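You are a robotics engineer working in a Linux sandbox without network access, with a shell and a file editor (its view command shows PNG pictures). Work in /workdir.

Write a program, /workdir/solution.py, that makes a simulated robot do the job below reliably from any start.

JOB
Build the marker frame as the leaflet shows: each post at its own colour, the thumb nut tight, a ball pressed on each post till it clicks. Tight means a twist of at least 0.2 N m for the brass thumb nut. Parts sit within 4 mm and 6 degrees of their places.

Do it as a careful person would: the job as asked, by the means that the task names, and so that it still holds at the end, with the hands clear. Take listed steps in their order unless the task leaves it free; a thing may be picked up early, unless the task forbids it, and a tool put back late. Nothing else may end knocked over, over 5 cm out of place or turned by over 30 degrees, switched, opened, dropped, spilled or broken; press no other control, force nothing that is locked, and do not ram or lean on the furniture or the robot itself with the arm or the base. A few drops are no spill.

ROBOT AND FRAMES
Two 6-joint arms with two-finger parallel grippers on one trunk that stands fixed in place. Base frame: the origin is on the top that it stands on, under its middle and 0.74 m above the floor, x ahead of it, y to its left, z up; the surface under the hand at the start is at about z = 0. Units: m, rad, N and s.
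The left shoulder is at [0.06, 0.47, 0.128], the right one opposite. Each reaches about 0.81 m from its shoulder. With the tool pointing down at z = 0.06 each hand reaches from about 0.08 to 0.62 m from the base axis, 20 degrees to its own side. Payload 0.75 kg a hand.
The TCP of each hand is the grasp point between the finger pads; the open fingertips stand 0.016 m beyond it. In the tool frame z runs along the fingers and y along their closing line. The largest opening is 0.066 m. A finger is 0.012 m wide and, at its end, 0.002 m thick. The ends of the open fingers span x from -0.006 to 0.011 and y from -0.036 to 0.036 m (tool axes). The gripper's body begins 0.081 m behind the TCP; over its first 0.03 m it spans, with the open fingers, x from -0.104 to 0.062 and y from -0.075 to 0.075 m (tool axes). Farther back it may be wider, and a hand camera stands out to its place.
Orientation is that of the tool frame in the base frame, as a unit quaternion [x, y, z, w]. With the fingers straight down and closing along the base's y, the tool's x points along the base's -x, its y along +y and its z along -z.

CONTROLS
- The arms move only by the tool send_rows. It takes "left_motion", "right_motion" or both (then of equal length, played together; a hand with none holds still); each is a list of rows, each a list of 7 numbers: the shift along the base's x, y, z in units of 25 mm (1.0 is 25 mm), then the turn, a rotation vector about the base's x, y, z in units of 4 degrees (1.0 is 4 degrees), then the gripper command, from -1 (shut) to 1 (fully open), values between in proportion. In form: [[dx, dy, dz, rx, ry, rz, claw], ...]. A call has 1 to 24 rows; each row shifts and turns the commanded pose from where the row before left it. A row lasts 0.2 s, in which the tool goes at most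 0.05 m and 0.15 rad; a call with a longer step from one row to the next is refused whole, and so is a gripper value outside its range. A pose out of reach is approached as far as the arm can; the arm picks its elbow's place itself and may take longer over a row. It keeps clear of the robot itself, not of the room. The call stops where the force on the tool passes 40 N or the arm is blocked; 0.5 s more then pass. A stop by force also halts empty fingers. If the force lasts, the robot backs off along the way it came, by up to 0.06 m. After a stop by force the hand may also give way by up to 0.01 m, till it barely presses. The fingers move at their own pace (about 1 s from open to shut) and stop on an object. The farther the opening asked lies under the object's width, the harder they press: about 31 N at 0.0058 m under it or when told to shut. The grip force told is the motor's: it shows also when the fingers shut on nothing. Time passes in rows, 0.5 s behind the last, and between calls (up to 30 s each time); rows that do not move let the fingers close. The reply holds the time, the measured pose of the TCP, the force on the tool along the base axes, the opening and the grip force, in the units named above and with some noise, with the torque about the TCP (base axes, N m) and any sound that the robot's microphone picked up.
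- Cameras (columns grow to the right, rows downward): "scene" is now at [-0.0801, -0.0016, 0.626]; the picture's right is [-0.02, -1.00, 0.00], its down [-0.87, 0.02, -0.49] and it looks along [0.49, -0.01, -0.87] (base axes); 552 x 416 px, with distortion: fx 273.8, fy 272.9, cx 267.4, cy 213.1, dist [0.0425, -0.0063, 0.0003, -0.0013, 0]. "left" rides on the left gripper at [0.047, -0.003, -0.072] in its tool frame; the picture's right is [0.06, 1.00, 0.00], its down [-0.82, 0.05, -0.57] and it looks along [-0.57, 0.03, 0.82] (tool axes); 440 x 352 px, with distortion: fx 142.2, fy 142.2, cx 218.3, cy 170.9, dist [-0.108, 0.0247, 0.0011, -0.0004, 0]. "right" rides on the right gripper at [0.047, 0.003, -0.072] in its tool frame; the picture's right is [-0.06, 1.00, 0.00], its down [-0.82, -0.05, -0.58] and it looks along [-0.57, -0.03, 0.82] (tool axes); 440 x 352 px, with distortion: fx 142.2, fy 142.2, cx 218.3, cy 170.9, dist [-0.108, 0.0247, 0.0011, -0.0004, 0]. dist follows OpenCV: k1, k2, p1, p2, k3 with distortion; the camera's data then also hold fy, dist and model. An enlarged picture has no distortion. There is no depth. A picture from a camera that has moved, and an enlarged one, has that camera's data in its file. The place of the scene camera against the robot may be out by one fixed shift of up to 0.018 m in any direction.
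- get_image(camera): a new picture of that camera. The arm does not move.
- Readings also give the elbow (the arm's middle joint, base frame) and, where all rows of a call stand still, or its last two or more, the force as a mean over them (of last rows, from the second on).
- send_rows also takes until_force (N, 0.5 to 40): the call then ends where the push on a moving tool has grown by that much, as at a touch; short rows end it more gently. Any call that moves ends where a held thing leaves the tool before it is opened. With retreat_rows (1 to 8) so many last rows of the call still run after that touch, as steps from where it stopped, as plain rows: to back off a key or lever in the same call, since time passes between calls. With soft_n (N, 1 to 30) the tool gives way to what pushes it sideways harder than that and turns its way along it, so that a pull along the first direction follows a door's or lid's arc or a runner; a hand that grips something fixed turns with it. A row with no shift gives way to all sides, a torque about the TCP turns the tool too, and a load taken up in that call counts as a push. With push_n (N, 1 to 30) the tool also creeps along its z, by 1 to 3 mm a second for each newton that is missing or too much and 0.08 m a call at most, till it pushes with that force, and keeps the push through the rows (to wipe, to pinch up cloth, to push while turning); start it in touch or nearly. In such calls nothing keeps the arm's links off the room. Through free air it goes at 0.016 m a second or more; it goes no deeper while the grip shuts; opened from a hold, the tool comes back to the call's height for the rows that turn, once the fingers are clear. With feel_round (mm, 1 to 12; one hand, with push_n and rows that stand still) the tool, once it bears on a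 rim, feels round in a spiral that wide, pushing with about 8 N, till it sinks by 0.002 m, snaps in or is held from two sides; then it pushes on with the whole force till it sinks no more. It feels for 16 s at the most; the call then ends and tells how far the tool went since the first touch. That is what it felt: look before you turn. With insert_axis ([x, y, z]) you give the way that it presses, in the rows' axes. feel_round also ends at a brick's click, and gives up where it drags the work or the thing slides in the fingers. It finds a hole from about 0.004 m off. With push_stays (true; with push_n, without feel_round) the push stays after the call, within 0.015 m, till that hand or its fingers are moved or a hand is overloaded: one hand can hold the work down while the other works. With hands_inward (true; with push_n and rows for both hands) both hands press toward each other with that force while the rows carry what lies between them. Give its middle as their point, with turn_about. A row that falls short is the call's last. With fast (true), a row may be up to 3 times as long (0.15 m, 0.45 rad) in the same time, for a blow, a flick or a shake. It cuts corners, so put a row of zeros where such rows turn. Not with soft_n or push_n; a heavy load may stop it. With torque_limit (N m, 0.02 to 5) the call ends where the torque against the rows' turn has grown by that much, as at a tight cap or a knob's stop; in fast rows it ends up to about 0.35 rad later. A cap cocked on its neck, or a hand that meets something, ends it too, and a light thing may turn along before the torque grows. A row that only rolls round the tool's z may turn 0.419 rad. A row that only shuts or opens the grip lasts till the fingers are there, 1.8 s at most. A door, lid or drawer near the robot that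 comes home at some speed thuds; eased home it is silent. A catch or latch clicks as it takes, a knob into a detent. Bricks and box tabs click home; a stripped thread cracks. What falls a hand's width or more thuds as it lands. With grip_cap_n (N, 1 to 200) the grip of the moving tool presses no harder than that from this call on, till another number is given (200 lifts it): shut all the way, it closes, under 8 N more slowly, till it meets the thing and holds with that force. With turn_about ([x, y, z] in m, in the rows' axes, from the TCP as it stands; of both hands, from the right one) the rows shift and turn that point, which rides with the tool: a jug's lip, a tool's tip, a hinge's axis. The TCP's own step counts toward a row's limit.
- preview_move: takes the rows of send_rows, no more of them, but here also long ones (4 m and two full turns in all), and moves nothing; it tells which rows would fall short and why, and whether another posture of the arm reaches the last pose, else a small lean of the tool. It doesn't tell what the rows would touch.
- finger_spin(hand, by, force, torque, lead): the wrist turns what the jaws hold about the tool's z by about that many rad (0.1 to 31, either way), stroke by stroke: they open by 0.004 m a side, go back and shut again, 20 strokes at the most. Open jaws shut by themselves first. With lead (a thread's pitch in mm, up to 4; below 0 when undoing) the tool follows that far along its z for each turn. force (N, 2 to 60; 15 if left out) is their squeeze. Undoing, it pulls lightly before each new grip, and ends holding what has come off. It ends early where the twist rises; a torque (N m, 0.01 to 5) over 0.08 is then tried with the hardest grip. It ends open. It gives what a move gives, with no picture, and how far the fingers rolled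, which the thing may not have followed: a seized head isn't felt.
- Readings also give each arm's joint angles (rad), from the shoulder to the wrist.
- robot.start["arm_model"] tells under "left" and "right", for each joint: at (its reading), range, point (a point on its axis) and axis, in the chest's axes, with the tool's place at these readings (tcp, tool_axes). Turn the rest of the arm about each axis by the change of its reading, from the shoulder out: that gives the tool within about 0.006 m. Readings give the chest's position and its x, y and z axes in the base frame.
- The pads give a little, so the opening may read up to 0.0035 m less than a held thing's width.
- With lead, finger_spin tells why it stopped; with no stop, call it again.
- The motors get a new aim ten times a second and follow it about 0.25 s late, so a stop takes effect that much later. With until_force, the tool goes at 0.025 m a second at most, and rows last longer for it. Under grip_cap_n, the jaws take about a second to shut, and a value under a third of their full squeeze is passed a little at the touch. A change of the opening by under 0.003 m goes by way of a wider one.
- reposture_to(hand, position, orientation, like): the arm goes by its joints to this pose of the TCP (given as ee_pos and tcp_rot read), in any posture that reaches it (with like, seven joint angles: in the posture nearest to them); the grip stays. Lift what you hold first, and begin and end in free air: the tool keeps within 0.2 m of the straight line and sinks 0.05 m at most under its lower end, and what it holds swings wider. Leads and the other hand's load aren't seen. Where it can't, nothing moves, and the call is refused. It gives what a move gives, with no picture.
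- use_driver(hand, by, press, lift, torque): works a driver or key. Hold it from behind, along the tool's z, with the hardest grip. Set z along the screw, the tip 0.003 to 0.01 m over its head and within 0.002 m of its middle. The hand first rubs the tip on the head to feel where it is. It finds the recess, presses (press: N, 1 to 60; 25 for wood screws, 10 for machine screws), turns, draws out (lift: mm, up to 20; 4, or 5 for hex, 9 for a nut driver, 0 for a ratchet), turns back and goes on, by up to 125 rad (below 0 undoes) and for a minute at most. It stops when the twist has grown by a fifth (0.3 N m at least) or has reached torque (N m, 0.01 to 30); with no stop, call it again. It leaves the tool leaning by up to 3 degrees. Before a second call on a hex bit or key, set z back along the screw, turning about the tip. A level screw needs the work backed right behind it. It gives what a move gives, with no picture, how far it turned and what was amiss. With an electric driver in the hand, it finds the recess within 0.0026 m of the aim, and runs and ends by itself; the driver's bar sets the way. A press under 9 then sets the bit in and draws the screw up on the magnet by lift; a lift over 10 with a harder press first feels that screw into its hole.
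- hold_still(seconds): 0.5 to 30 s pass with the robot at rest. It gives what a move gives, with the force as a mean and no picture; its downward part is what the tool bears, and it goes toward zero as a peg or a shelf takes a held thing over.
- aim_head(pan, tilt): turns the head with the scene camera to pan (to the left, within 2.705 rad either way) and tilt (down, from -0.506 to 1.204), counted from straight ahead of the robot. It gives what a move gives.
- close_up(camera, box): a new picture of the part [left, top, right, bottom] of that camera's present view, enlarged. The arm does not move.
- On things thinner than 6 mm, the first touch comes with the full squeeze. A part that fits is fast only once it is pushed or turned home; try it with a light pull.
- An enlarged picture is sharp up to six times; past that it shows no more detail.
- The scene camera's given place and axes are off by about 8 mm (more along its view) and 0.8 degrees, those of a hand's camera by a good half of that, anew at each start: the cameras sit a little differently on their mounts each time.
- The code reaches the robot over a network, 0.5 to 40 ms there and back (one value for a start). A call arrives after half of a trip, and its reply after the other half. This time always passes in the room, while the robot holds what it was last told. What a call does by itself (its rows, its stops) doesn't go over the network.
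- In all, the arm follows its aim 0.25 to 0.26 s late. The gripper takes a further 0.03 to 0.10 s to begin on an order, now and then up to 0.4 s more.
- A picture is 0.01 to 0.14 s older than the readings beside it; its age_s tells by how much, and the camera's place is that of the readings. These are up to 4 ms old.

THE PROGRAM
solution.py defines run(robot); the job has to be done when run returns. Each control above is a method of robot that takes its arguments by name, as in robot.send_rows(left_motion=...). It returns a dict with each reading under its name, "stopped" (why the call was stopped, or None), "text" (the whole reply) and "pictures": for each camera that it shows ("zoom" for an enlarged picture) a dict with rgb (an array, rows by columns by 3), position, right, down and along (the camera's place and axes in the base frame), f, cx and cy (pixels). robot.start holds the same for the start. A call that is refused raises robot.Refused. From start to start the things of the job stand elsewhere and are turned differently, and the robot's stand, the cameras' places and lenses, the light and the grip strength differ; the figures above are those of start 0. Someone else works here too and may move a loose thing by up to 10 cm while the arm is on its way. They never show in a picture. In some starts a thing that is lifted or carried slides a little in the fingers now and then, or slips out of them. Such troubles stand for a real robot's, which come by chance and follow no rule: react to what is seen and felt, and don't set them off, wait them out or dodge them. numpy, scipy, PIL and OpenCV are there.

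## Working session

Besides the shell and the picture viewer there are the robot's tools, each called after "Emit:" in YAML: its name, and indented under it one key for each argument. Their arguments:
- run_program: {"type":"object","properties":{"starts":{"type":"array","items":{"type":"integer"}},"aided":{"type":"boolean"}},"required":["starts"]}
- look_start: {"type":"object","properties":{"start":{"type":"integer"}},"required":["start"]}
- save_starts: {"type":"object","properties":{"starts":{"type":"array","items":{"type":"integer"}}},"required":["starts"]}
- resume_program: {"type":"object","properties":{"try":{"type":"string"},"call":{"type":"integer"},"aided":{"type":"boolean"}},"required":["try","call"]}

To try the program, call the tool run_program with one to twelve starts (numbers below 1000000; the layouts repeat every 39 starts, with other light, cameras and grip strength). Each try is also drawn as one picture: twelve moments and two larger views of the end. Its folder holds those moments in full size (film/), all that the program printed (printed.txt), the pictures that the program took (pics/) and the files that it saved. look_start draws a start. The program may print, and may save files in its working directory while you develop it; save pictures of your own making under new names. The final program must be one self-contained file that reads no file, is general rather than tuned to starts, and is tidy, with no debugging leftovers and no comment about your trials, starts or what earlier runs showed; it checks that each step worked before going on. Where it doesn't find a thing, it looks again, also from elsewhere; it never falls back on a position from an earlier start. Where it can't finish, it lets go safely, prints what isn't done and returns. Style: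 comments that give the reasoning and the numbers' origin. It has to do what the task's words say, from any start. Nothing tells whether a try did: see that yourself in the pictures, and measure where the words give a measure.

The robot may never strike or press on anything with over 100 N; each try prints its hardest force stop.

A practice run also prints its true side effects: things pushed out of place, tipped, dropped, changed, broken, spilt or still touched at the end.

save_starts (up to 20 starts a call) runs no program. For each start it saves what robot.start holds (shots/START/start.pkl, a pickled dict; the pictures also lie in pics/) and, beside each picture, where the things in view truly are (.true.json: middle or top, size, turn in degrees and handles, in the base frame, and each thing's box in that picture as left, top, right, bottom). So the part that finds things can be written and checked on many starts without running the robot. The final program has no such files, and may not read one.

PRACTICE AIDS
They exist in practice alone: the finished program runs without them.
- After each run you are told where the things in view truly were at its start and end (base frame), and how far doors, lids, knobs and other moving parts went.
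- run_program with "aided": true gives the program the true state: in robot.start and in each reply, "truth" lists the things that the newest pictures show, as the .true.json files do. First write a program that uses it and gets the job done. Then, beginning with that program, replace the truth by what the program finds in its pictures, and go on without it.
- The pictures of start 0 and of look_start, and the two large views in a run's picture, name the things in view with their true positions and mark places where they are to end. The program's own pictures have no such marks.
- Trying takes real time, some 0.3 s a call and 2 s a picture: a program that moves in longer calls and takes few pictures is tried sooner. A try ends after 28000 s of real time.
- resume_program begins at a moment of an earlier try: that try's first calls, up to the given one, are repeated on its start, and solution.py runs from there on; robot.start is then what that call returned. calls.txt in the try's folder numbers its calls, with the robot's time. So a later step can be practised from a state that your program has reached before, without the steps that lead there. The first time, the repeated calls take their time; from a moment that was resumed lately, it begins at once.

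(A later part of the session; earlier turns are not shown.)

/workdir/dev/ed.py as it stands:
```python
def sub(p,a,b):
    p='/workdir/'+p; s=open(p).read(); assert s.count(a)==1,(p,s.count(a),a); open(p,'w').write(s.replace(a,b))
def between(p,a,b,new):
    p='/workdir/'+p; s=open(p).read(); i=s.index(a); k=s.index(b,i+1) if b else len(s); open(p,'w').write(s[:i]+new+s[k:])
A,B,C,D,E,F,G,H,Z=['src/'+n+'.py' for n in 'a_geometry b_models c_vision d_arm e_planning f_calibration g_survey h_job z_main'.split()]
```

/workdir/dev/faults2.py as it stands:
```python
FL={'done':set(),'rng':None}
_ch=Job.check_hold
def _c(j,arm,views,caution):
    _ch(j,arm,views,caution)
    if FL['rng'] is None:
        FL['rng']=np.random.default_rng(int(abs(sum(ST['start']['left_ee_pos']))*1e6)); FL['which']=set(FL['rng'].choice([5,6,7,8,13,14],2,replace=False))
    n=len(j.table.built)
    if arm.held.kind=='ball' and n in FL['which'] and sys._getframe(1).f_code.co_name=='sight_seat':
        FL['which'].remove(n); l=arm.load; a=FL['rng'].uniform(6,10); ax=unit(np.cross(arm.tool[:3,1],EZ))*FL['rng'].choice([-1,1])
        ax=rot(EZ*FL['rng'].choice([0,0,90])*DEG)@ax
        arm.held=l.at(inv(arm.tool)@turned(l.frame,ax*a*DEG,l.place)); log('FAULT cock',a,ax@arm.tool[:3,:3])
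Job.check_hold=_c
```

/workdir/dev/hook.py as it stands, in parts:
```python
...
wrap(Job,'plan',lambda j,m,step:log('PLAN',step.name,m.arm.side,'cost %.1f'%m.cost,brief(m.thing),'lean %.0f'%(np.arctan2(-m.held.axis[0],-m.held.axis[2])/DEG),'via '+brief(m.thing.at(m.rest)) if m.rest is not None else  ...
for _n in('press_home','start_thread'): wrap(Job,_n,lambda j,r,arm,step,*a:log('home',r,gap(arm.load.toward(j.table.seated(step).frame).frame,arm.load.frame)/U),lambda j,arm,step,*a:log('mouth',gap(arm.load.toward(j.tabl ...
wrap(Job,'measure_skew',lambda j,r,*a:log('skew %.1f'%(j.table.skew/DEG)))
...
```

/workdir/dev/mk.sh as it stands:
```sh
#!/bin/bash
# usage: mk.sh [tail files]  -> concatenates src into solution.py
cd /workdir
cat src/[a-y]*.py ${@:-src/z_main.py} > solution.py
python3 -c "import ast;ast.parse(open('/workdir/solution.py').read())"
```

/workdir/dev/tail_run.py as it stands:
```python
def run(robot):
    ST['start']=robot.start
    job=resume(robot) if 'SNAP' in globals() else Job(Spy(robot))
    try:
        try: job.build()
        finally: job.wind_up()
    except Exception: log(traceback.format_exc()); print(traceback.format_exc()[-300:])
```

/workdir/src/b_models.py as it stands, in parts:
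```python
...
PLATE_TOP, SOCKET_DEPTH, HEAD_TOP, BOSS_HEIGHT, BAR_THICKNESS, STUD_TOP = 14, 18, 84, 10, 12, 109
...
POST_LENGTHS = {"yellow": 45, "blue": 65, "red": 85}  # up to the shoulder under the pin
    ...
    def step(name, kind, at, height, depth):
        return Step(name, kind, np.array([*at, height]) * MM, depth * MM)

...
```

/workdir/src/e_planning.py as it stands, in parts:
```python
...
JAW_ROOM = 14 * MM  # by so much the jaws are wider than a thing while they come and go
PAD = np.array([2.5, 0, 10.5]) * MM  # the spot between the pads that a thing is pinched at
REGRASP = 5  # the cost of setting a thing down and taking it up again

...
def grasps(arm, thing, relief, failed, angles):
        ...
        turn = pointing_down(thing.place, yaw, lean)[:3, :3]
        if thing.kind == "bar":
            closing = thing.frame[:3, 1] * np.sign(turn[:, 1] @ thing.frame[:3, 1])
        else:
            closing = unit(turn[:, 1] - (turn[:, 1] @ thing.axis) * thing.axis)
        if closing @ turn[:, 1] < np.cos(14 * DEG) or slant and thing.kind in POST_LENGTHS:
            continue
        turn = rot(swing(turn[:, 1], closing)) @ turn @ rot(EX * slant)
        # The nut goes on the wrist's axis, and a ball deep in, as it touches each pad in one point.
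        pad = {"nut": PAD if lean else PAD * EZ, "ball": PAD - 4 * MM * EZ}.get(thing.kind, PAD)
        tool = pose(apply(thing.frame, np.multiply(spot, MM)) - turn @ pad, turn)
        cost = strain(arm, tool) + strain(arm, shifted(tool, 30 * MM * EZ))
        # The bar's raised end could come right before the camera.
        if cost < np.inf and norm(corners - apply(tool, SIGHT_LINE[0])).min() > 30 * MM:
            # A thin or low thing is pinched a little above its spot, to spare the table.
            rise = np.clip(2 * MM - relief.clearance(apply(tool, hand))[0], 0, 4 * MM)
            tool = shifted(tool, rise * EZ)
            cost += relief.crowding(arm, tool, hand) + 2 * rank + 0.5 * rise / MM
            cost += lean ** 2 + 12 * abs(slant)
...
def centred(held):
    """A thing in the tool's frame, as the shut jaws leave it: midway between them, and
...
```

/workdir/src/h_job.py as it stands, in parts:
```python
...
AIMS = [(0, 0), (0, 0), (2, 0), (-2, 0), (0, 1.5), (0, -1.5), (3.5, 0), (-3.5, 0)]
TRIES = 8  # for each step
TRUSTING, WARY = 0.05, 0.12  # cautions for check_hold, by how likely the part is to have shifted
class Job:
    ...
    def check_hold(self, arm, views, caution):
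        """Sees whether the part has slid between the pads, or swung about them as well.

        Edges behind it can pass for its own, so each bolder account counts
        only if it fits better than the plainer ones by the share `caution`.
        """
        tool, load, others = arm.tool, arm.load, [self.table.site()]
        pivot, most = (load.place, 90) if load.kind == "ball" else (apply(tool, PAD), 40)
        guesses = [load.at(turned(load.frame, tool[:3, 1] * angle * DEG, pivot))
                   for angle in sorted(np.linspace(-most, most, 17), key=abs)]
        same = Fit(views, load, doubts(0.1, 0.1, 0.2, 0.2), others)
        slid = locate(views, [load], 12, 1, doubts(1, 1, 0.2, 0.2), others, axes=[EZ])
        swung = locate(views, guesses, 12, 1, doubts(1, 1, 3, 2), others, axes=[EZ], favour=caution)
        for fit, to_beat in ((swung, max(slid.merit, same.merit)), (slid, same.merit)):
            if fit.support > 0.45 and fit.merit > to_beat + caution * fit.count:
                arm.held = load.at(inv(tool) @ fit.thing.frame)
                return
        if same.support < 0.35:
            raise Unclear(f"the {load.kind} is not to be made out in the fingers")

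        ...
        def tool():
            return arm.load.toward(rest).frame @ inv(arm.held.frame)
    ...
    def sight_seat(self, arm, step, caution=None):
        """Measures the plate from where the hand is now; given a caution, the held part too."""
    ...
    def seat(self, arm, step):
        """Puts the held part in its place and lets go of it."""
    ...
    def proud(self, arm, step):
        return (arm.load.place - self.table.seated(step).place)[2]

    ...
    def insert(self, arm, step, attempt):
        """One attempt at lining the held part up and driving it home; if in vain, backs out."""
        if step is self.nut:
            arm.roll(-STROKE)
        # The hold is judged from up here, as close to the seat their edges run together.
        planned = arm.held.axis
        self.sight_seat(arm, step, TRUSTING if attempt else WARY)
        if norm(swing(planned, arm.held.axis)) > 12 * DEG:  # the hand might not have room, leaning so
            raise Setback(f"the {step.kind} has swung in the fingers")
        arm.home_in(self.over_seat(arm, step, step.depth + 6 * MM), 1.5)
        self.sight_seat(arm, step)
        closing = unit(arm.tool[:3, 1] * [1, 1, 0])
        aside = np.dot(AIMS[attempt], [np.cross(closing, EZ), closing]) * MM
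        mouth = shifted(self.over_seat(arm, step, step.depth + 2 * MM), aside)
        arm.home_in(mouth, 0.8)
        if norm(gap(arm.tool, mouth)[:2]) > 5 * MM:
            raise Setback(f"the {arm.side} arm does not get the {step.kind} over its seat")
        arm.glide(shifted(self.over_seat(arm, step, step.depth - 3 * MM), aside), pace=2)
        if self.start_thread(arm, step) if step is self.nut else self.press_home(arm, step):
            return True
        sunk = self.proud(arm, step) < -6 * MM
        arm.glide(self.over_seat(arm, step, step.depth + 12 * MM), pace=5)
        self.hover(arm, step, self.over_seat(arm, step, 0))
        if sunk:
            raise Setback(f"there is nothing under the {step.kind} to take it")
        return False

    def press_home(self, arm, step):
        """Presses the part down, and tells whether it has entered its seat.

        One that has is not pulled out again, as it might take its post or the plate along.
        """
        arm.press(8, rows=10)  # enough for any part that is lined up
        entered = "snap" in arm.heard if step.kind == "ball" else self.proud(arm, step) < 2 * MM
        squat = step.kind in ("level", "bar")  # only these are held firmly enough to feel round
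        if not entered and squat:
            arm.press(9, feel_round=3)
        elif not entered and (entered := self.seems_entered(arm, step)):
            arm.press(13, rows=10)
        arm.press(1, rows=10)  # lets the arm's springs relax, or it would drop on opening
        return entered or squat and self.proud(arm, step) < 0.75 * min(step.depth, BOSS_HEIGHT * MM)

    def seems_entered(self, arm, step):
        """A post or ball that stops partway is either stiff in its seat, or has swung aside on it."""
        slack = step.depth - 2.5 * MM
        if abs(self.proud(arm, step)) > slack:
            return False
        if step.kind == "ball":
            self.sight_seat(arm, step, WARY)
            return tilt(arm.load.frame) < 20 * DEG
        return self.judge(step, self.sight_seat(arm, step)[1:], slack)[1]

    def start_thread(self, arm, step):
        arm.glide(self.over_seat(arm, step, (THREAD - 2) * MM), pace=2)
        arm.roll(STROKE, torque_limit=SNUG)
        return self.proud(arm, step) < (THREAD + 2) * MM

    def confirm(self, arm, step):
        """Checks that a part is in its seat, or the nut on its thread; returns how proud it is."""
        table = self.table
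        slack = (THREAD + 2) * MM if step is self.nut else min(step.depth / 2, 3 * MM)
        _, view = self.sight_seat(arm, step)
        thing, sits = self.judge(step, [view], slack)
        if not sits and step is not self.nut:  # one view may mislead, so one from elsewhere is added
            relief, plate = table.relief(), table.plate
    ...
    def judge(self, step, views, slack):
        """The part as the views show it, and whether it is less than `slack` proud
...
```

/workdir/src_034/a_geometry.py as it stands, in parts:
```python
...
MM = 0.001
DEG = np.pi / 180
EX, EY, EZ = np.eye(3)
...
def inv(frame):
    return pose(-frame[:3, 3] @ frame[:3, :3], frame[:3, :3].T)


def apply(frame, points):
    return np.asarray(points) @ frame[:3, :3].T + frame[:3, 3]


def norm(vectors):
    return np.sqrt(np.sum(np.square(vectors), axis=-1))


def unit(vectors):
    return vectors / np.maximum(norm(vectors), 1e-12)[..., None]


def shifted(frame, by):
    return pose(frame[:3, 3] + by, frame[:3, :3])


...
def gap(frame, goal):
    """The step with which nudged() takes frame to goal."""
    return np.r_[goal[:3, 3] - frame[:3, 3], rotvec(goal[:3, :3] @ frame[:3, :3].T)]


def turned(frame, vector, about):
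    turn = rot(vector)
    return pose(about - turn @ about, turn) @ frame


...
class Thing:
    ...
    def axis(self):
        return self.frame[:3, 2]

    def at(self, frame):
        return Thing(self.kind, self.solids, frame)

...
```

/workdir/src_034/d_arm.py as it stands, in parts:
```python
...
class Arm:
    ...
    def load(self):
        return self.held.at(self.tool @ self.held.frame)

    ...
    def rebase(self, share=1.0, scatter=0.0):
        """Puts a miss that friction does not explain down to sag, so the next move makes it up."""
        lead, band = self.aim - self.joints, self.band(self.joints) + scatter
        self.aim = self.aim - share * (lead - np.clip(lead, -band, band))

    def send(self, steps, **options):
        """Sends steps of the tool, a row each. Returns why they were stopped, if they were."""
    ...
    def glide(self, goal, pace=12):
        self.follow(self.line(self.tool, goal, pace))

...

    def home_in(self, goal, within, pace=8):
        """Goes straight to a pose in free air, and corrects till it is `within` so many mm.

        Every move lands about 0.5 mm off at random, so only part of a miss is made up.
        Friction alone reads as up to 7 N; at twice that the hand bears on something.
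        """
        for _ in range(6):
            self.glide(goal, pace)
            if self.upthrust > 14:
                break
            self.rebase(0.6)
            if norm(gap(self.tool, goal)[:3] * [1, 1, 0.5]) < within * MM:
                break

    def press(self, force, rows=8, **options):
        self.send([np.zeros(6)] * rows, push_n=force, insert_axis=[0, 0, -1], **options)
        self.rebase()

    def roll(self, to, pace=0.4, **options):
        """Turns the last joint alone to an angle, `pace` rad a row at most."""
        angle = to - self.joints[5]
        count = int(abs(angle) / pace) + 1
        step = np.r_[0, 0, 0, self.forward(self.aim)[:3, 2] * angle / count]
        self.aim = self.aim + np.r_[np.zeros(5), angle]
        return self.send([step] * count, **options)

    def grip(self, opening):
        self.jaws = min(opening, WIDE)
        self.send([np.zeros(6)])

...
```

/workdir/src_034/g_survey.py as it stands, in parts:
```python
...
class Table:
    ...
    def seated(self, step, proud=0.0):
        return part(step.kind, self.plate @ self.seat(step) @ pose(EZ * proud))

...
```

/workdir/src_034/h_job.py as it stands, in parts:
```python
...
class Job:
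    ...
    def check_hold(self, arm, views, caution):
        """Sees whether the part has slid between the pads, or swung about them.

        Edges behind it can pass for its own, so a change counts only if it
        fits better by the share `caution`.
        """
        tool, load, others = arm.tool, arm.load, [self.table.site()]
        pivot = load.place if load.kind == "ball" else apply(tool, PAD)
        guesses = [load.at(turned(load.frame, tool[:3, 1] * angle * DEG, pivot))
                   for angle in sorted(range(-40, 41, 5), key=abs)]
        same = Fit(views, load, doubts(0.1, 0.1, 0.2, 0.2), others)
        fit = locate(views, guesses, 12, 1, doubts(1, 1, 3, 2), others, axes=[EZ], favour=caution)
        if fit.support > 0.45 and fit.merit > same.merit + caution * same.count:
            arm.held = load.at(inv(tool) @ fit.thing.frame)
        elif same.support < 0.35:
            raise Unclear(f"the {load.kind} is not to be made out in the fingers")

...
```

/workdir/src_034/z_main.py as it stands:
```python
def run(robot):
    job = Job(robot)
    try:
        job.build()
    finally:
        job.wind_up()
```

```bash
cd /workdir/dev; cat > e47.py <<'E'
from ed import *
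sub(H,'''        pivot, most = (load.place, 90) if load.kind == "ball" else (apply(tool, PAD), 40)
        guesses = [load.at(turned(load.frame, tool[:3, 1] * angle * DEG, pivot))
                   for angle in sorted(np.linspace(-most, most, 17), key=abs)]
''','''        pivot = load.place if load.kind == "ball" else apply(tool, PAD)
        guesses = [load.at(turned(load.frame, tool[:3, 1] * angle * DEG, pivot))
                   for angle in sorted(range(-40, 41, 5), key=abs)]
        if load.kind == "ball":  # only its stem tells how it is turned, so that must not be hidden
            sight = unit(views[0].eye - load.place)
            guesses[1:] = [guess for guess in guesses[1:] if guess.axis @ sight < np.cos(35 * DEG)]
''')
between(H,'    def press_home(self','    def start_thread','''    def press_home(self, arm, step):
        """Presses a post, the bar or the level down, and tells whether it has entered its seat.

        One that has is not pulled out again, as it might take the plate along.
        """
        arm.press(LIGHTLY)
        if self.proud(arm, step) < 2 * MM:
            return True
        if step.kind not in POST_LENGTHS:  # a post is not held firmly enough to feel round
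            arm.press(9, feel_round=3)
            return self.proud(arm, step) < 0.75 * min(step.depth, BOSS_HEIGHT * MM)
        # One that stops partway is either stiff in its socket, or has swung aside on the rim.
        slack = step.depth - 3 * MM
        if self.proud(arm, step) < slack and self.judge(step, self.sight_seat(arm, step)[1:], slack)[1]:
            arm.press(FIRMLY)
            return True
        return False

    def click_on(self, arm, step):
        """Presses a ball on to its pin, and tells whether it has clicked.

        Askew by some 6 degrees, it goes on without a click and would pull the
        post out. Let go for a moment, it rights itself.
        """
        arm.press(LIGHTLY)
        for _ in range(3):
            if "snap" in arm.heard or abs(self.proud(arm, step)) > 5 * MM:
                break
            ball, arm.held = self.table.seated(step), None
            arm.grip(arm.width + JAW_ROOM)
            arm.home_in(shifted(arm.tool, ball.place - apply(arm.tool, DEEP_PAD)), 1)
            arm.grip(0)
            arm.held = centred(ball.at(inv(arm.tool) @ ball.frame))
            arm.press(FIRMLY)
        return "snap" in arm.heard

''')
sub(H,'''        if self.start_thread(arm, step) if step is self.nut else self.press_home(arm, step):
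''','''        drive = {"nut": self.start_thread, "ball": self.click_on}.get(step.kind, self.press_home)
        if drive(arm, step):
''')
sub(H,'''        arm.home_in(mouth, 0.8)
        if norm(gap(arm.tool, mouth)[:2]) > 5 * MM:
''','''        if arm.home_in(mouth, 0.8) > 5:
''')
sub(H,'TRIES = 8 ','LIGHTLY, FIRMLY = 8, 13  # pushes in N; the first seats any part that is lined up\nTRIES = 8 ')
sub(E,'"ball": PAD - 4 * MM * EZ}','"ball": DEEP_PAD}')
sub(E,'''        # The nut goes on the wrist's axis, and a ball deep in, as it touches each pad in one point.
        pad = {"nut": PAD if lean else PAD * EZ, "ball": DEEP_PAD}.get(thing.kind, PAD)
''','''        # An upright nut goes on the wrist's axis.
        pad = {"nut": PAD if lean else PAD * EZ, "ball": DEEP_PAD}.get(thing.kind, PAD)
''')
sub(E,'REGRASP = 5 ','DEEP_PAD = PAD - 4 * MM * EZ  # that for a ball, which touches each pad in just one point\nREGRASP = 5 ')
between(D,'    def home_in(','    def roll(','''    def home_in(self, goal, within, pace=8):
        """Goes straight to a pose in free air, corrects till it is `within` so many mm,
        and returns by how many it still misses. Height counts half.

        Every move lands about 0.5 mm off at random, so only part of a miss is made up.
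        """
        for _ in range(6):
            self.glide(goal, pace)
            miss = norm(gap(self.tool, goal)[:3] * [1, 1, 0.5]) / MM
            if self.upthrust > 14:  # twice what friction reads as: the hand bears on something
                self.glide(self.tool)
                break
            self.rebase(0.6)
            if miss < within:
                break
        return miss

    def press(self, force, **options):
        """Pushes down for 2 s, then lets the arm's springs relax, or it would drop on opening."""
        still = [np.zeros(6)] * 10
        self.send(still, push_n=force, insert_axis=[0, 0, -1], **options)
        self.send(still, push_n=1, insert_axis=[0, 0, -1])
        self.rebase()

''')
sub('dev/hook.py',"('press_home','start_thread')","('press_home','start_thread','click_on')")
E
python3 e47.py; cd ..; grep -h mouth runs/03[245]_*/log.txt | awk '{print $NF}' | sort -n | awk '{a[NR]=$1} END{print a[1],a[int(NR*.5)],a[int(NR*.9)],a[int(NR*.97)],a[NR]}'; ls runs/035_start119/s*.pkl | tail -3; grep -l "lies so that" runs/033_*/log.txt | while read f; do echo $f; grep "lies so that" $f | tail -1; ls ${f%/*}/s[0-9]*.pkl | tail -2; done
```

```text
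-2.0 3.0 5.1 8.9 29.1
runs/035_start119/s0605.pkl
runs/035_start119/s0665.pkl
runs/035_start119/s0673.pkl
runs/033_start20/log.txt
1281 #1218  PRINT Setback: no ball lies so that a hand can bring it to its place
runs/033_start20/s1202.pkl
runs/033_start20/s1233.pkl
runs/033_start28/log.txt
2102 #1471  PRINT Setback: no ball lies so that a hand can bring it to its place
runs/033_start28/s1463.pkl
runs/033_start28/s1471.pkl
runs/033_start31/log.txt
1482 #1452  PRINT Setback: no ball lies so that a hand can bring it to its place
runs/033_start31/s1437.pkl
runs/033_start31/s1452.pkl
runs/033_start34/log.txt
1103 #915  PRINT Setback: no bar lies so that a hand can bring it to its place
runs/033_start34/s0903.pkl
runs/033_start34/s0915.pkl
runs/033_start35/log.txt
2740 #1679  PRINT Setback: no bar lies so that a hand can bring it to its place
runs/033_start35/s1395.pkl
runs/033_start35/s1547.pkl
runs/033_start36/log.txt
1954 #1510  PRINT Setback: no ball lies so that a hand can bring it to its place
runs/033_start36/s1460.pkl
runs/033_start36/s1520.pkl
runs/033_start38/log.txt
1680 #1400  PRINT Setback: no red lies so that a hand can bring it to its place
runs/033_start38/s1385.pkl
runs/033_start38/s1400.pkl
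```

```bash
cd /workdir; dev/mk.sh dev/hook.py dev/faults2.py dev/tail_run.py
```

```text
(no output)
```

Emit:
run_program:
  starts: [117,118,121,122,123,124,125,126,127,128,130,132]

```text
start 117: the program ran to its end; ended at 1209 s after 1091 calls; force stops 0; side effects: none; picture: runs/036_start117/film.png
truly, at the start (base frame, m): marker plate middle [0.311, 0.036, 0.055], turned -5.0 degrees; bubble level middle [0.412, 0.227, 0.009], turned 167.0 degrees; cross bar middle [0.394, -0.27, 0.015], turned 84.0 degrees; medium blue post middle [0.188, 0.253, 0.04], turned -74.0 degrees; short yellow post middle [0.175, 0.296, 0.03], turned -74.0 degrees; long red post middle [0.287, 0.234, 0.05], turned -74.0 degrees; medium blue post middle [0.274, 0.277, 0.04], turned -74.0 degrees; short yellow post middle [0.2, 0.209, 0.03], turned -74.0 degrees; long red post middle [0.262, 0.321, 0.05], turned -74.0 degrees; brass thumb nut middle [0.242, -0.372, 0.007], turned -90.0 degrees; marker ball middle [0.102, -0.083, 0.015], turned 171.0 degrees; marker ball middle [0.133, -0.221, 0.015], turned -135.0 degrees; marker ball middle [0.223, -0.296, 0.025], turned -156.0 degrees; marker ball middle [0.198, -0.071, 0.015], turned -87.0 degrees; marker ball middle [0.272, -0.226, 0.025], turned -113.0 degrees; marker ball middle [0.28, -0.309, 0.025], turned 69.0 degrees
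truly, at the end (base frame, m): marker plate middle [0.311, 0.036, 0.055], turned -5.0 degrees; bubble level middle [0.373, 0.03, 0.023], turned 11.0 degrees; cross bar middle [0.33, 0.034, 0.099], turned -5.0 degrees; medium blue post middle [0.315, 0.084, 0.05], turned -108.0 degrees; short yellow post middle [0.253, 0.041, 0.122], turned -79.0 degrees; long red post middle [0.24, 0.091, 0.06], turned -63.0 degrees; medium blue post middle [0.232, -0.006, 0.05], turned -79.0 degrees; short yellow post middle [0.381, -0.019, 0.04], turned -53.0 degrees; long red post middle [0.406, 0.028, 0.142], turned -152.0 degrees; brass thumb nut middle [0.311, 0.036, 0.103], turned -57.0 degrees; marker ball middle [0.24, 0.091, 0.114], turned -178.0 degrees; marker ball middle [0.232, -0.006, 0.094], turned -64.0 degrees; marker ball middle [0.406, 0.028, 0.196], turned 95.0 degrees; marker ball middle [0.253, 0.041, 0.156], turned -93.0 degrees; marker ball middle [0.315, 0.084, 0.094], turned -32.0 degrees; marker ball middle [0.381, -0.019, 0.074], turned 139.0 degrees
Setback: the ball lies otherwise than it seemed from afar
The marker frame is built.

start 118: the program ran to its end; ended at 1117 s after 1064 calls; force stops 0; side effects: none; picture: runs/036_start118/film.png
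truly, at the start (base frame, m): marker plate middle [0.22, 0.034, 0.055], turned 90.0 degrees; bubble level middle [0.207, 0.385, 0.009], turned 102.0 degrees; cross bar middle [0.39, -0.195, 0.025], turned 81.0 degrees; medium blue post middle [0.25, 0.266, 0.04], turned -87.0 degrees; short yellow post middle [0.248, 0.311, 0.03], turned -87.0 degrees; long red post middle [0.343, 0.226, 0.05], turned -87.0 degrees; medium blue post middle [0.34, 0.271, 0.04], turned -87.0 degrees; short yellow post middle [0.253, 0.221, 0.03], turned -87.0 degrees; long red post middle [0.337, 0.316, 0.05], turned -87.0 degrees; brass thumb nut middle [0.019, -0.151, 0.007], turned -147.0 degrees; marker ball middle [0.105, -0.063, 0.015], turned -144.0 degrees; marker ball middle [0.067, -0.136, 0.015], turned 107.0 degrees; marker ball middle [0.244, -0.251, 0.025], turned -104.0 degrees; marker ball middle [0.316, -0.143, 0.025], turned 8.0 degrees; marker ball middle [0.305, -0.215, 0.025], turned -104.0 degrees; marker ball middle [0.293, -0.263, 0.025], turned -104.0 degrees
truly, at the end (base frame, m): marker plate middle [0.22, 0.034, 0.055], turned 90.0 degrees; bubble level middle [0.22, 0.096, 0.023], turned -93.0 degrees; cross bar middle [0.22, 0.052, 0.099], turned 90.0 degrees; medium blue post middle [0.268, -0.041, 0.05], turned -86.0 degrees; short yellow post middle [0.22, -0.024, 0.122], turned -59.0 degrees; long red post middle [0.22, 0.129, 0.142], turned -102.0 degrees; medium blue post middle [0.172, 0.034, 0.05], turned -56.0 degrees; short yellow post middle [0.269, 0.109, 0.04], turned -90.0 degrees; long red post middle [0.172, -0.041, 0.06], turned -115.0 degrees; brass thumb nut middle [0.22, 0.034, 0.103], turned -20.0 degrees; marker ball middle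 [0.22, 0.129, 0.196], turned -174.0 degrees; marker ball middle [0.172, 0.034, 0.094], turned 153.0 degrees; marker ball middle [0.22, -0.024, 0.156], turned -45.0 degrees; marker ball middle [0.172, -0.041, 0.114], turned 84.0 degrees; marker ball middle [0.268, -0.041, 0.094], turned -60.0 degrees; marker ball middle [0.269, 0.109, 0.074], turned -150.0 degrees
The marker frame is built.

start 121: the program ran to its end; ended at 1360 s after 1294 calls; force stops 0; side effects: none; picture: runs/036_start121/film.png
truly, at the start (base frame, m): marker plate middle [0.376, 0.042, 0.055], turned 87.0 degrees; bubble level middle [0.152, 0.34, 0.009], turned -180.0 degrees; cross bar middle [0.404, -0.216, 0.025], turned 97.0 degrees; medium blue post middle [0.23, 0.303, 0.04], turned -66.0 degrees; short yellow post middle [0.212, 0.345, 0.03], turned -66.0 degrees; long red post middle [0.33, 0.298, 0.05], turned -66.0 degrees; medium blue post middle [0.312, 0.339, 0.04], turned -66.0 degrees; short yellow post middle [0.248, 0.262, 0.03], turned -66.0 degrees; long red post middle [0.295, 0.381, 0.05], turned -66.0 degrees; brass thumb nut middle [0.15, -0.317, 0.007], turned 133.0 degrees; marker ball middle [0.194, -0.073, 0.015], turned -130.0 degrees; marker ball middle [0.199, -0.178, 0.015], turned -97.0 degrees; marker ball middle [0.067, -0.188, 0.015], turned -132.0 degrees; marker ball middle [0.33, -0.127, 0.025], turned -85.0 degrees; marker ball middle [0.335, -0.177, 0.025], turned -85.0 degrees; marker ball middle [0.339, -0.227, 0.025], turned -85.0 degrees
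truly, at the end (base frame, m): marker plate middle [0.376, 0.043, 0.055], turned 87.0 degrees; bubble level middle [0.379, 0.105, 0.023], turned -84.0 degrees; cross bar middle [0.376, 0.061, 0.099], turned 87.0 degrees; medium blue post middle [0.328, 0.046, 0.05], turned -26.0 degrees; short yellow post middle [0.372, -0.015, 0.122], turned 155.0 degrees; long red post middle [0.323, -0.029, 0.06], turned -73.0 degrees; medium blue post middle [0.419, -0.035, 0.05], turned -161.0 degrees; short yellow post middle [0.428, 0.115, 0.04], turned -84.0 degrees; long red post middle [0.381, 0.138, 0.142], turned -84.0 degrees; brass thumb nut middle [0.376, 0.043, 0.103], turned 156.0 degrees; marker ball middle [0.328, 0.046, 0.094], turned -118.0 degrees; marker ball middle [0.381, 0.138, 0.196], turned -69.0 degrees; marker ball middle [0.428, 0.115, 0.074], turned -121.0 degrees; marker ball middle [0.323, -0.029, 0.114], turned -89.0 degrees; marker ball middle [0.419, -0.035, 0.094], turned -85.0 degrees; marker ball middle [0.372, -0.015, 0.156], turned -14.0 degrees
Setback: the level is not where it was seen
The marker frame is built.

start 122: the program ran to its end; ended at 1195 s after 995 calls; force stops 0; side effects: none; picture: runs/036_start122/film.png
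truly, at the start (base frame, m): marker plate middle [0.25, 0.035, 0.055], turned -99.0 degrees; bubble level middle [0.126, 0.107, 0.009], turned -44.0 degrees; cross bar middle [0.328, -0.327, 0.025], turned -90.0 degrees; medium blue post middle [0.169, 0.289, 0.04], turned -69.0 degrees; short yellow post middle [0.152, 0.331, 0.03], turned -69.0 degrees; long red post middle [0.269, 0.279, 0.05], turned -69.0 degrees; medium blue post middle [0.252, 0.321, 0.04], turned -69.0 degrees; short yellow post middle [0.185, 0.247, 0.03], turned -69.0 degrees; long red post middle [0.236, 0.363, 0.05], turned -69.0 degrees; brass thumb nut middle [0.24, -0.375, 0.007], turned 129.0 degrees; marker ball middle [0.119, -0.039, 0.015], turned -69.0 degrees; marker ball middle [0.071, -0.114, 0.015], turned 25.0 degrees; marker ball middle [0.071, -0.164, 0.015], turned 21.0 degrees; marker ball middle [0.235, -0.103, 0.015], turned 34.0 degrees; marker ball middle [0.27, -0.2, 0.025], turned -90.0 degrees; marker ball middle [0.27, -0.272, 0.025], turned -94.0 degrees
truly, at the end (base frame, m): marker plate middle [0.25, 0.035, 0.055], turned -99.0 degrees; bubble level middle [0.24, -0.027, 0.023], turned -53.0 degrees; cross bar middle [0.247, 0.017, 0.099], turned -99.0 degrees; medium blue post middle [0.215, 0.116, 0.05], turned -62.0 degrees; short yellow post middle [0.259, 0.092, 0.122], turned 41.0 degrees; long red post middle [0.309, 0.101, 0.06], turned -79.0 degrees; medium blue post middle [0.298, 0.027, 0.05], turned -32.0 degrees; short yellow post middle [0.191, -0.032, 0.04], turned -78.0 degrees; long red post middle [0.235, -0.059, 0.142], turned 132.0 degrees; brass thumb nut middle [0.25, 0.035, 0.103], turned -62.0 degrees; marker ball middle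 [0.309, 0.101, 0.114], turned -33.0 degrees; marker ball middle [0.298, 0.027, 0.094], turned 60.0 degrees; marker ball middle [0.215, 0.116, 0.094], turned -92.0 degrees; marker ball middle [0.259, 0.092, 0.156], turned -19.0 degrees; marker ball middle [0.191, -0.032, 0.074], turned -53.0 degrees; marker ball middle [0.235, -0.059, 0.196], turned -29.0 degrees
Setback: the ball lies otherwise than it seemed from afar
The marker frame is built.

start 123: the program ran to its end; ended at 1190 s after 1117 calls; force stops 0; side effects: none; picture: runs/036_start123/film.png
truly, at the start (base frame, m): marker plate middle [0.217, 0.029, 0.055], turned 173.0 degrees; bubble level middle [0.3, 0.185, 0.027], turned -126.0 degrees; cross bar middle [0.41, -0.253, 0.015], turned -105.0 degrees; medium blue post middle [0.232, 0.298, 0.04], turned -99.0 degrees; short yellow post middle [0.239, 0.343, 0.03], turned -99.0 degrees; long red post middle [0.313, 0.24, 0.05], turned -99.0 degrees; medium blue post middle [0.321, 0.284, 0.04], turned -99.0 degrees; short yellow post middle [0.225, 0.254, 0.03], turned -99.0 degrees; long red post middle [0.328, 0.329, 0.05], turned -99.0 degrees; brass thumb nut middle [0.242, -0.395, 0.007], turned 137.0 degrees; marker ball middle [0.144, -0.091, 0.015], turned 125.0 degrees; marker ball middle [0.07, -0.102, 0.015], turned 137.0 degrees; marker ball middle [0.105, -0.235, 0.015], turned 48.0 degrees; marker ball middle [0.306, -0.133, 0.025], turned 24.0 degrees; marker ball middle [0.28, -0.182, 0.025], turned -88.0 degrees; marker ball middle [0.282, -0.231, 0.025], turned -88.0 degrees
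truly, at the end (base frame, m): marker plate middle [0.217, 0.029, 0.055], turned 173.0 degrees; bubble level middle [0.155, 0.037, 0.023], turned -37.0 degrees; cross bar middle [0.198, 0.031, 0.099], turned 173.0 degrees; medium blue post middle [0.211, -0.019, 0.05], turned -151.0 degrees; short yellow post middle [0.274, 0.021, 0.122], turned -136.0 degrees; long red post middle [0.123, 0.04, 0.142], turned -137.0 degrees; medium blue post middle [0.297, 0.067, 0.05], turned -105.0 degrees; short yellow post middle [0.148, 0.086, 0.04], turned -121.0 degrees; long red post middle [0.285, -0.028, 0.06], turned -105.0 degrees; brass thumb nut middle [0.217, 0.029, 0.103], turned -124.0 degrees; marker ball middle [0.211, -0.019, 0.094], turned 149.0 degrees; marker ball middle [0.148, 0.086, 0.074], turned 143.0 degrees; marker ball middle [0.274, 0.021, 0.156], turned 132.0 degrees; marker ball middle [0.285, -0.028, 0.114], turned 31.0 degrees; marker ball middle [0.297, 0.067, 0.094], turned 24.0 degrees; marker ball middle [0.123, 0.04, 0.196], turned -20.0 degrees
The marker frame is built.

start 124: the program ran to its end; ended at 1176 s after 987 calls; force stops 0; side effects: none; picture: runs/036_start124/film.png
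truly, at the start (base frame, m): marker plate middle [0.229, 0.011, 0.055], turned 8.0 degrees; bubble level middle [0.306, 0.379, 0.009], turned 72.0 degrees; cross bar middle [0.418, -0.257, 0.015], turned -77.0 degrees; medium blue post middle [0.208, 0.255, 0.04], turned -108.0 degrees; short yellow post middle [0.221, 0.298, 0.03], turned -108.0 degrees; long red post middle [0.28, 0.185, 0.05], turned -108.0 degrees; medium blue post middle [0.294, 0.228, 0.04], turned -108.0 degrees; short yellow post middle [0.194, 0.212, 0.03], turned -108.0 degrees; long red post middle [0.307, 0.271, 0.05], turned -108.0 degrees; brass thumb nut middle [0.253, -0.382, 0.007], turned -173.0 degrees; marker ball middle [0.081, -0.14, 0.015], turned -10.0 degrees; marker ball middle [0.088, -0.244, 0.015], turned -134.0 degrees; marker ball middle [0.144, -0.125, 0.015], turned 157.0 degrees; marker ball middle [0.245, -0.141, 0.025], turned 29.0 degrees; marker ball middle [0.27, -0.2, 0.025], turned -90.0 degrees; marker ball middle [0.27, -0.25, 0.025], turned -90.0 degrees
truly, at the end (base frame, m): marker plate middle [0.229, 0.011, 0.055], turned 8.0 degrees; bubble level middle [0.291, 0.02, 0.023], turned -145.0 degrees; cross bar middle [0.247, 0.014, 0.099], turned 8.0 degrees; medium blue post middle [0.161, -0.046, 0.05], turned -131.0 degrees; short yellow post middle [0.171, 0.003, 0.122], turned -144.0 degrees; long red post middle [0.323, 0.024, 0.142], turned -114.0 degrees; medium blue post middle [0.222, 0.059, 0.05], turned -100.0 degrees; short yellow post middle [0.31, -0.026, 0.04], turned -71.0 degrees; long red post middle [0.148, 0.049, 0.06], turned -131.0 degrees; brass thumb nut middle [0.229, 0.011, 0.103], turned -13.0 degrees; marker ball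 middle [0.31, -0.026, 0.074], turned 10.0 degrees; marker ball middle [0.323, 0.024, 0.196], turned -37.0 degrees; marker ball middle [0.171, 0.003, 0.156], turned 119.0 degrees; marker ball middle [0.148, 0.049, 0.114], turned 67.0 degrees; marker ball middle [0.222, 0.059, 0.094], turned -113.0 degrees; marker ball middle [0.161, -0.046, 0.094], turned -7.0 degrees
Setback: the ball lies otherwise than it seemed from afar
The marker frame is built.

start 125: the program ran to its end; ended at 1274 s after 1135 calls; force stops 0; side effects: none; picture: runs/036_start125/film.png
truly, at the start (base frame, m): marker plate middle [0.275, 0.02, 0.055], turned -90.0 degrees; bubble level middle [0.163, 0.085, 0.009], turned 41.0 degrees; cross bar middle [0.428, -0.023, 0.015], turned 91.0 degrees; medium blue post middle [0.193, 0.297, 0.04], turned -96.0 degrees; short yellow post middle [0.197, 0.342, 0.03], turned -96.0 degrees; long red post middle [0.277, 0.243, 0.05], turned -96.0 degrees; medium blue post middle [0.282, 0.287, 0.04], turned -96.0 degrees; short yellow post middle [0.188, 0.252, 0.03], turned -96.0 degrees; long red post middle [0.287, 0.332, 0.05], turned -96.0 degrees; brass thumb nut middle [0.258, -0.425, 0.007], turned -130.0 degrees; marker ball middle [0.159, -0.083, 0.015], turned -21.0 degrees; marker ball middle [0.115, -0.058, 0.015], turned 87.0 degrees; marker ball middle [0.205, -0.273, 0.025], turned -10.0 degrees; marker ball middle [0.302, -0.154, 0.025], turned 150.0 degrees; marker ball middle [0.27, -0.2, 0.025], turned -90.0 degrees; marker ball middle [0.27, -0.25, 0.025], turned -90.0 degrees
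truly, at the end (base frame, m): marker plate middle [0.275, 0.02, 0.055], turned -90.0 degrees; bubble level middle [0.275, -0.042, 0.023], turned 71.0 degrees; cross bar middle [0.276, 0.002, 0.099], turned -86.0 degrees; medium blue post middle [0.227, 0.095, 0.05], turned -80.0 degrees; short yellow post middle [0.271, 0.078, 0.122], turned 117.0 degrees; long red post middle [0.323, 0.095, 0.06], turned -95.0 degrees; medium blue post middle [0.323, 0.02, 0.05], turned -20.0 degrees; short yellow post middle [0.227, -0.055, 0.04], turned -81.0 degrees; long red post middle [0.281, -0.075, 0.142], turned -62.0 degrees; brass thumb nut middle [0.275, 0.02, 0.103], turned 72.0 degrees; marker ball middle [0.323, 0.095, 0.114], turned -21.0 degrees; marker ball middle [0.323, 0.02, 0.094], turned 133.0 degrees; marker ball middle [0.271, 0.078, 0.156], turned -109.0 degrees; marker ball middle [0.227, -0.055, 0.074], turned -180.0 degrees; marker ball middle [0.227, 0.095, 0.094], turned -119.0 degrees; marker ball middle [0.281, -0.075, 0.196], turned -40.0 degrees
Setback: the level is not where it was seen
Setback: the fingers have lost the nut
The marker frame is built.

start 126: the program ran to its end; ended at 1250 s after 1164 calls; force stops 0; side effects: none; picture: runs/036_start126/film.png
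truly, at the start (base frame, m): marker plate middle [0.321, 0.12, 0.055], turned -9.0 degrees; bubble level middle [0.247, 0.497, 0.009], turned 118.0 degrees; cross bar middle [0.388, -0.089, 0.023], turned 48.0 degrees; medium blue post middle [0.168, 0.36, 0.04], turned -95.0 degrees; short yellow post middle [0.172, 0.405, 0.03], turned -95.0 degrees; long red post middle [0.253, 0.307, 0.05], turned -95.0 degrees; medium blue post middle [0.257, 0.352, 0.04], turned -95.0 degrees; short yellow post middle [0.164, 0.315, 0.03], turned -95.0 degrees; long red post middle [0.261, 0.397, 0.05], turned -95.0 degrees; brass thumb nut middle [0.181, -0.262, 0.007], turned -124.0 degrees; marker ball middle [0.182, 0.083, 0.015], turned 85.0 degrees; marker ball middle [0.114, -0.116, 0.015], turned -38.0 degrees; marker ball middle [0.228, -0.133, 0.025], turned -52.0 degrees; marker ball middle [0.298, -0.01, 0.025], turned -93.0 degrees; marker ball middle [0.296, -0.059, 0.025], turned -93.0 degrees; marker ball middle [0.293, -0.109, 0.025], turned -93.0 degrees
truly, at the end (base frame, m): marker plate middle [0.321, 0.12, 0.055], turned -9.0 degrees; bubble level middle [0.382, 0.11, 0.023], turned 94.0 degrees; cross bar middle [0.339, 0.118, 0.099], turned -10.0 degrees; medium blue post middle [0.239, 0.086, 0.05], turned -122.0 degrees; short yellow post middle [0.263, 0.131, 0.122], turned -121.0 degrees; long red post middle [0.255, 0.18, 0.06], turned -91.0 degrees; medium blue post middle [0.329, 0.168, 0.05], turned -118.0 degrees; short yellow post middle [0.387, 0.061, 0.04], turned 153.0 degrees; long red post middle [0.414, 0.105, 0.142], turned -121.0 degrees; brass thumb nut middle [0.321, 0.12, 0.103], turned -29.0 degrees; marker ball middle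 [0.387, 0.061, 0.074], turned 76.0 degrees; marker ball middle [0.263, 0.131, 0.156], turned -4.0 degrees; marker ball middle [0.239, 0.086, 0.094], turned -48.0 degrees; marker ball middle [0.329, 0.168, 0.094], turned -73.0 degrees; marker ball middle [0.255, 0.18, 0.114], turned -74.0 degrees; marker ball middle [0.414, 0.105, 0.196], turned -57.0 degrees
Setback: the ball is not where it was seen
The marker frame is built.

start 127: the program ran to its end; ended at 1190 s after 1100 calls; force stops 0; side effects: none; picture: runs/036_start127/film.png
truly, at the start (base frame, m): marker plate middle [0.303, -0.009, 0.055], turned 93.0 degrees; bubble level middle [0.357, 0.399, 0.009], turned 80.0 degrees; cross bar middle [0.425, -0.185, 0.021], turned -5.0 degrees; medium blue post middle [0.135, 0.286, 0.04], turned -106.0 degrees; short yellow post middle [0.147, 0.329, 0.03], turned -106.0 degrees; long red post middle [0.209, 0.218, 0.05], turned -106.0 degrees; medium blue post middle [0.221, 0.261, 0.04], turned -106.0 degrees; short yellow post middle [0.123, 0.242, 0.03], turned -106.0 degrees; long red post middle [0.234, 0.304, 0.05], turned -106.0 degrees; brass thumb nut middle [0.087, -0.273, 0.007], turned -76.0 degrees; marker ball middle [0.096, -0.048, 0.015], turned 42.0 degrees; marker ball middle [0.1, -0.129, 0.015], turned 76.0 degrees; marker ball middle [0.088, -0.206, 0.015], turned -103.0 degrees; marker ball middle [0.292, -0.174, 0.025], turned -93.0 degrees; marker ball middle [0.289, -0.224, 0.025], turned -93.0 degrees; marker ball middle [0.286, -0.274, 0.025], turned -93.0 degrees
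truly, at the end (base frame, m): marker plate middle [0.302, -0.01, 0.055], turned 92.0 degrees; bubble level middle [0.3, 0.052, 0.023], turned 53.0 degrees; cross bar middle [0.302, 0.009, 0.099], turned 92.0 degrees; short yellow post middle [0.305, -0.068, 0.122], turned 3.0 degrees; long red post middle [0.257, -0.087, 0.06], turned -74.0 degrees; medium blue post middle [0.254, -0.012, 0.05], turned -13.0 degrees; long red post middle [0.299, 0.085, 0.142], turned -119.0 degrees; brass thumb nut middle [0.302, -0.01, 0.103], turned 30.0 degrees; marker ball middle [0.347, 0.067, 0.074], turned 118.0 degrees; marker ball middle [0.257, -0.087, 0.114], turned 94.0 degrees; marker ball middle [0.305, -0.068, 0.156], turned 169.0 degrees; marker ball middle [0.254, -0.012, 0.094], turned -107.0 degrees; marker ball middle [0.353, -0.083, 0.094], turned -137.0 degrees; marker ball middle [0.299, 0.085, 0.196], turned 165.0 degrees; flat sieve middle [0.28, -0.57, 0.02], turned -90.0 degrees; sieve rest middle [0.28, -0.558, 0.007], turned -90.0 degrees
The marker frame is built.

start 128: the program ran to its end; ended at 1185 s after 1070 calls; force stops 0; side effects: none; picture: runs/036_start128/film.png
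truly, at the start (base frame, m): marker plate middle [0.337, 0.0, 0.055], turned 164.0 degrees; bubble level middle [0.191, 0.112, 0.009], turned -5.0 degrees; cross bar middle [0.39, -0.291, 0.023], turned 34.0 degrees; medium blue post middle [0.296, 0.309, 0.04], turned -120.0 degrees; short yellow post middle [0.318, 0.348, 0.03], turned -120.0 degrees; long red post middle [0.351, 0.225, 0.05], turned -120.0 degrees; medium blue post middle [0.373, 0.264, 0.04], turned -120.0 degrees; short yellow post middle [0.273, 0.271, 0.03], turned -120.0 degrees; long red post middle [0.396, 0.303, 0.05], turned -120.0 degrees; brass thumb nut middle [0.087, -0.261, 0.007], turned -164.0 degrees; marker ball middle [0.171, -0.1, 0.015], turned -52.0 degrees; marker ball middle [0.135, -0.152, 0.015], turned -37.0 degrees; marker ball middle [0.168, -0.292, 0.015], turned -165.0 degrees; marker ball middle [0.301, -0.134, 0.025], turned -58.0 degrees; marker ball middle [0.309, -0.197, 0.025], turned -103.0 degrees; marker ball middle [0.298, -0.245, 0.025], turned -103.0 degrees
truly, at the end (base frame, m): marker plate middle [0.338, -0.004, 0.055], turned 162.0 degrees; bubble level middle [0.279, 0.015, 0.023], turned 22.0 degrees; cross bar middle [0.321, 0.001, 0.099], turned 162.0 degrees; medium blue post middle [0.424, 0.018, 0.05], turned -94.0 degrees; short yellow post middle [0.282, 0.065, 0.04], turned 160.0 degrees; long red post middle [0.248, 0.025, 0.142], turned -140.0 degrees; medium blue post middle [0.323, -0.05, 0.05], turned -66.0 degrees; short yellow post middle [0.393, -0.023, 0.122], turned -94.0 degrees; long red post middle [0.394, -0.074, 0.06], turned -125.0 degrees; brass thumb nut middle [0.338, -0.004, 0.103], turned 167.0 degrees;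 marker ball middle [0.323, -0.05, 0.094], turned -56.0 degrees; marker ball middle [0.424, 0.018, 0.094], turned 4.0 degrees; marker ball middle [0.393, -0.023, 0.156], turned -48.0 degrees; marker ball middle [0.394, -0.074, 0.114], turned -76.0 degrees; marker ball middle [0.282, 0.065, 0.074], turned -91.0 degrees; marker ball middle [0.248, 0.025, 0.196], turned -15.0 degrees
The marker frame is built.

start 130: the program ran to its end; ended at 1212 s after 1019 calls; force stops 0; side effects: none; picture: runs/036_start130/film.png
truly, at the start (base frame, m): marker plate middle [0.278, -0.001, 0.055], turned -5.0 degrees; bubble level middle [0.313, 0.141, 0.009], turned -109.0 degrees; cross bar middle [0.323, -0.392, 0.015], turned 20.0 degrees; medium blue post middle [0.203, 0.321, 0.04], turned -119.0 degrees; short yellow post middle [0.225, 0.361, 0.03], turned -119.0 degrees; long red post middle [0.26, 0.238, 0.05], turned -119.0 degrees; medium blue post middle [0.281, 0.278, 0.04], turned -119.0 degrees; short yellow post middle [0.181, 0.282, 0.03], turned -119.0 degrees; long red post middle [0.303, 0.317, 0.05], turned -119.0 degrees; brass thumb nut middle [0.295, -0.272, 0.017], turned 4.0 degrees; marker ball middle [0.121, -0.116, 0.015], turned -175.0 degrees; marker ball middle [0.052, -0.098, 0.015], turned 75.0 degrees; marker ball middle [0.103, -0.193, 0.015], turned 98.0 degrees; marker ball middle [0.309, -0.128, 0.025], turned -98.0 degrees; marker ball middle [0.302, -0.178, 0.025], turned -98.0 degrees; marker ball middle [0.295, -0.227, 0.025], turned -98.0 degrees
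truly, at the end (base frame, m): marker plate middle [0.278, -0.001, 0.055], turned -5.0 degrees; bubble level middle [0.341, -0.006, 0.023], turned 127.0 degrees; cross bar middle [0.297, -0.003, 0.099], turned -5.0 degrees; medium blue post middle [0.2, -0.043, 0.05], turned -138.0 degrees; short yellow post middle [0.22, 0.003, 0.122], turned -18.0 degrees; long red post middle [0.207, 0.053, 0.06], turned -94.0 degrees; medium blue post middle [0.282, 0.047, 0.05], turned 147.0 degrees; short yellow post middle [0.349, -0.055, 0.04], turned 128.0 degrees; long red post middle [0.373, -0.009, 0.142], turned 162.0 degrees; brass thumb nut middle [0.278, -0.001, 0.103], turned 144.0 degrees; marker ball middle [0.282, 0.047, 0.094], turned -167.0 degrees; marker ball middle [0.2, -0.043, 0.094], turned 85.0 degrees; marker ball middle [0.22, 0.003, 0.156], turned 31.0 degrees; marker ball middle [0.207, 0.053, 0.114], turned -88.0 degrees; marker ball middle [0.349, -0.055, 0.074], turned -86.0 degrees; marker ball middle [0.373, -0.009, 0.196], turned -26.0 degrees
The marker frame is built.

start 132: the program ran to its end; ended at 1229 s after 1027 calls; force stops 0; side effects: none; picture: runs/036_start132/film.png
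truly, at the start (base frame, m): marker plate middle [0.188, 0.085, 0.055], turned -147.0 degrees; bubble level middle [0.357, 0.093, 0.009], turned -39.0 degrees; cross bar middle [0.359, -0.263, 0.015], turned 89.0 degrees; medium blue post middle [0.231, 0.357, 0.04], turned -88.0 degrees; short yellow post middle [0.229, 0.402, 0.03], turned -88.0 degrees; long red post middle [0.323, 0.316, 0.05], turned -88.0 degrees; medium blue post middle [0.321, 0.361, 0.04], turned -88.0 degrees; short yellow post middle [0.233, 0.312, 0.03], turned -88.0 degrees; long red post middle [0.319, 0.406, 0.05], turned -88.0 degrees; brass thumb nut middle [0.102, -0.337, 0.007], turned -130.0 degrees; marker ball middle [0.08, -0.058, 0.015], turned -123.0 degrees; marker ball middle [0.184, -0.155, 0.025], turned -84.0 degrees; marker ball middle [0.036, -0.22, 0.015], turned 133.0 degrees; marker ball middle [0.229, -0.1, 0.025], turned -84.0 degrees; marker ball middle [0.234, -0.149, 0.025], turned -84.0 degrees; marker ball middle [0.24, -0.199, 0.025], turned -84.0 degrees
truly, at the end (base frame, m): marker plate middle [0.188, 0.085, 0.055], turned -147.0 degrees; bubble level middle [0.136, 0.052, 0.023], turned 39.0 degrees; cross bar middle [0.173, 0.075, 0.099], turned -147.0 degrees; medium blue post middle [0.225, 0.166, 0.05], turned -115.0 degrees; short yellow post middle [0.237, 0.117, 0.122], turned 4.0 degrees; long red post middle [0.277, 0.086, 0.06], turned -87.0 degrees; medium blue post middle [0.214, 0.045, 0.05], turned -69.0 degrees; short yellow post middle [0.099, 0.085, 0.04], turned -116.0 degrees; long red post middle [0.109, 0.033, 0.142], turned -161.0 degrees; brass thumb nut middle [0.188, 0.085, 0.103], turned -110.0 degrees; marker ball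 middle [0.214, 0.045, 0.094], turned -149.0 degrees; marker ball middle [0.099, 0.085, 0.074], turned -20.0 degrees; marker ball middle [0.237, 0.117, 0.156], turned 2.0 degrees; marker ball middle [0.277, 0.086, 0.114], turned -67.0 degrees; marker ball middle [0.225, 0.166, 0.094], turned -37.0 degrees; marker ball middle [0.109, 0.033, 0.196], turned -30.0 degrees
The marker frame is built.
```

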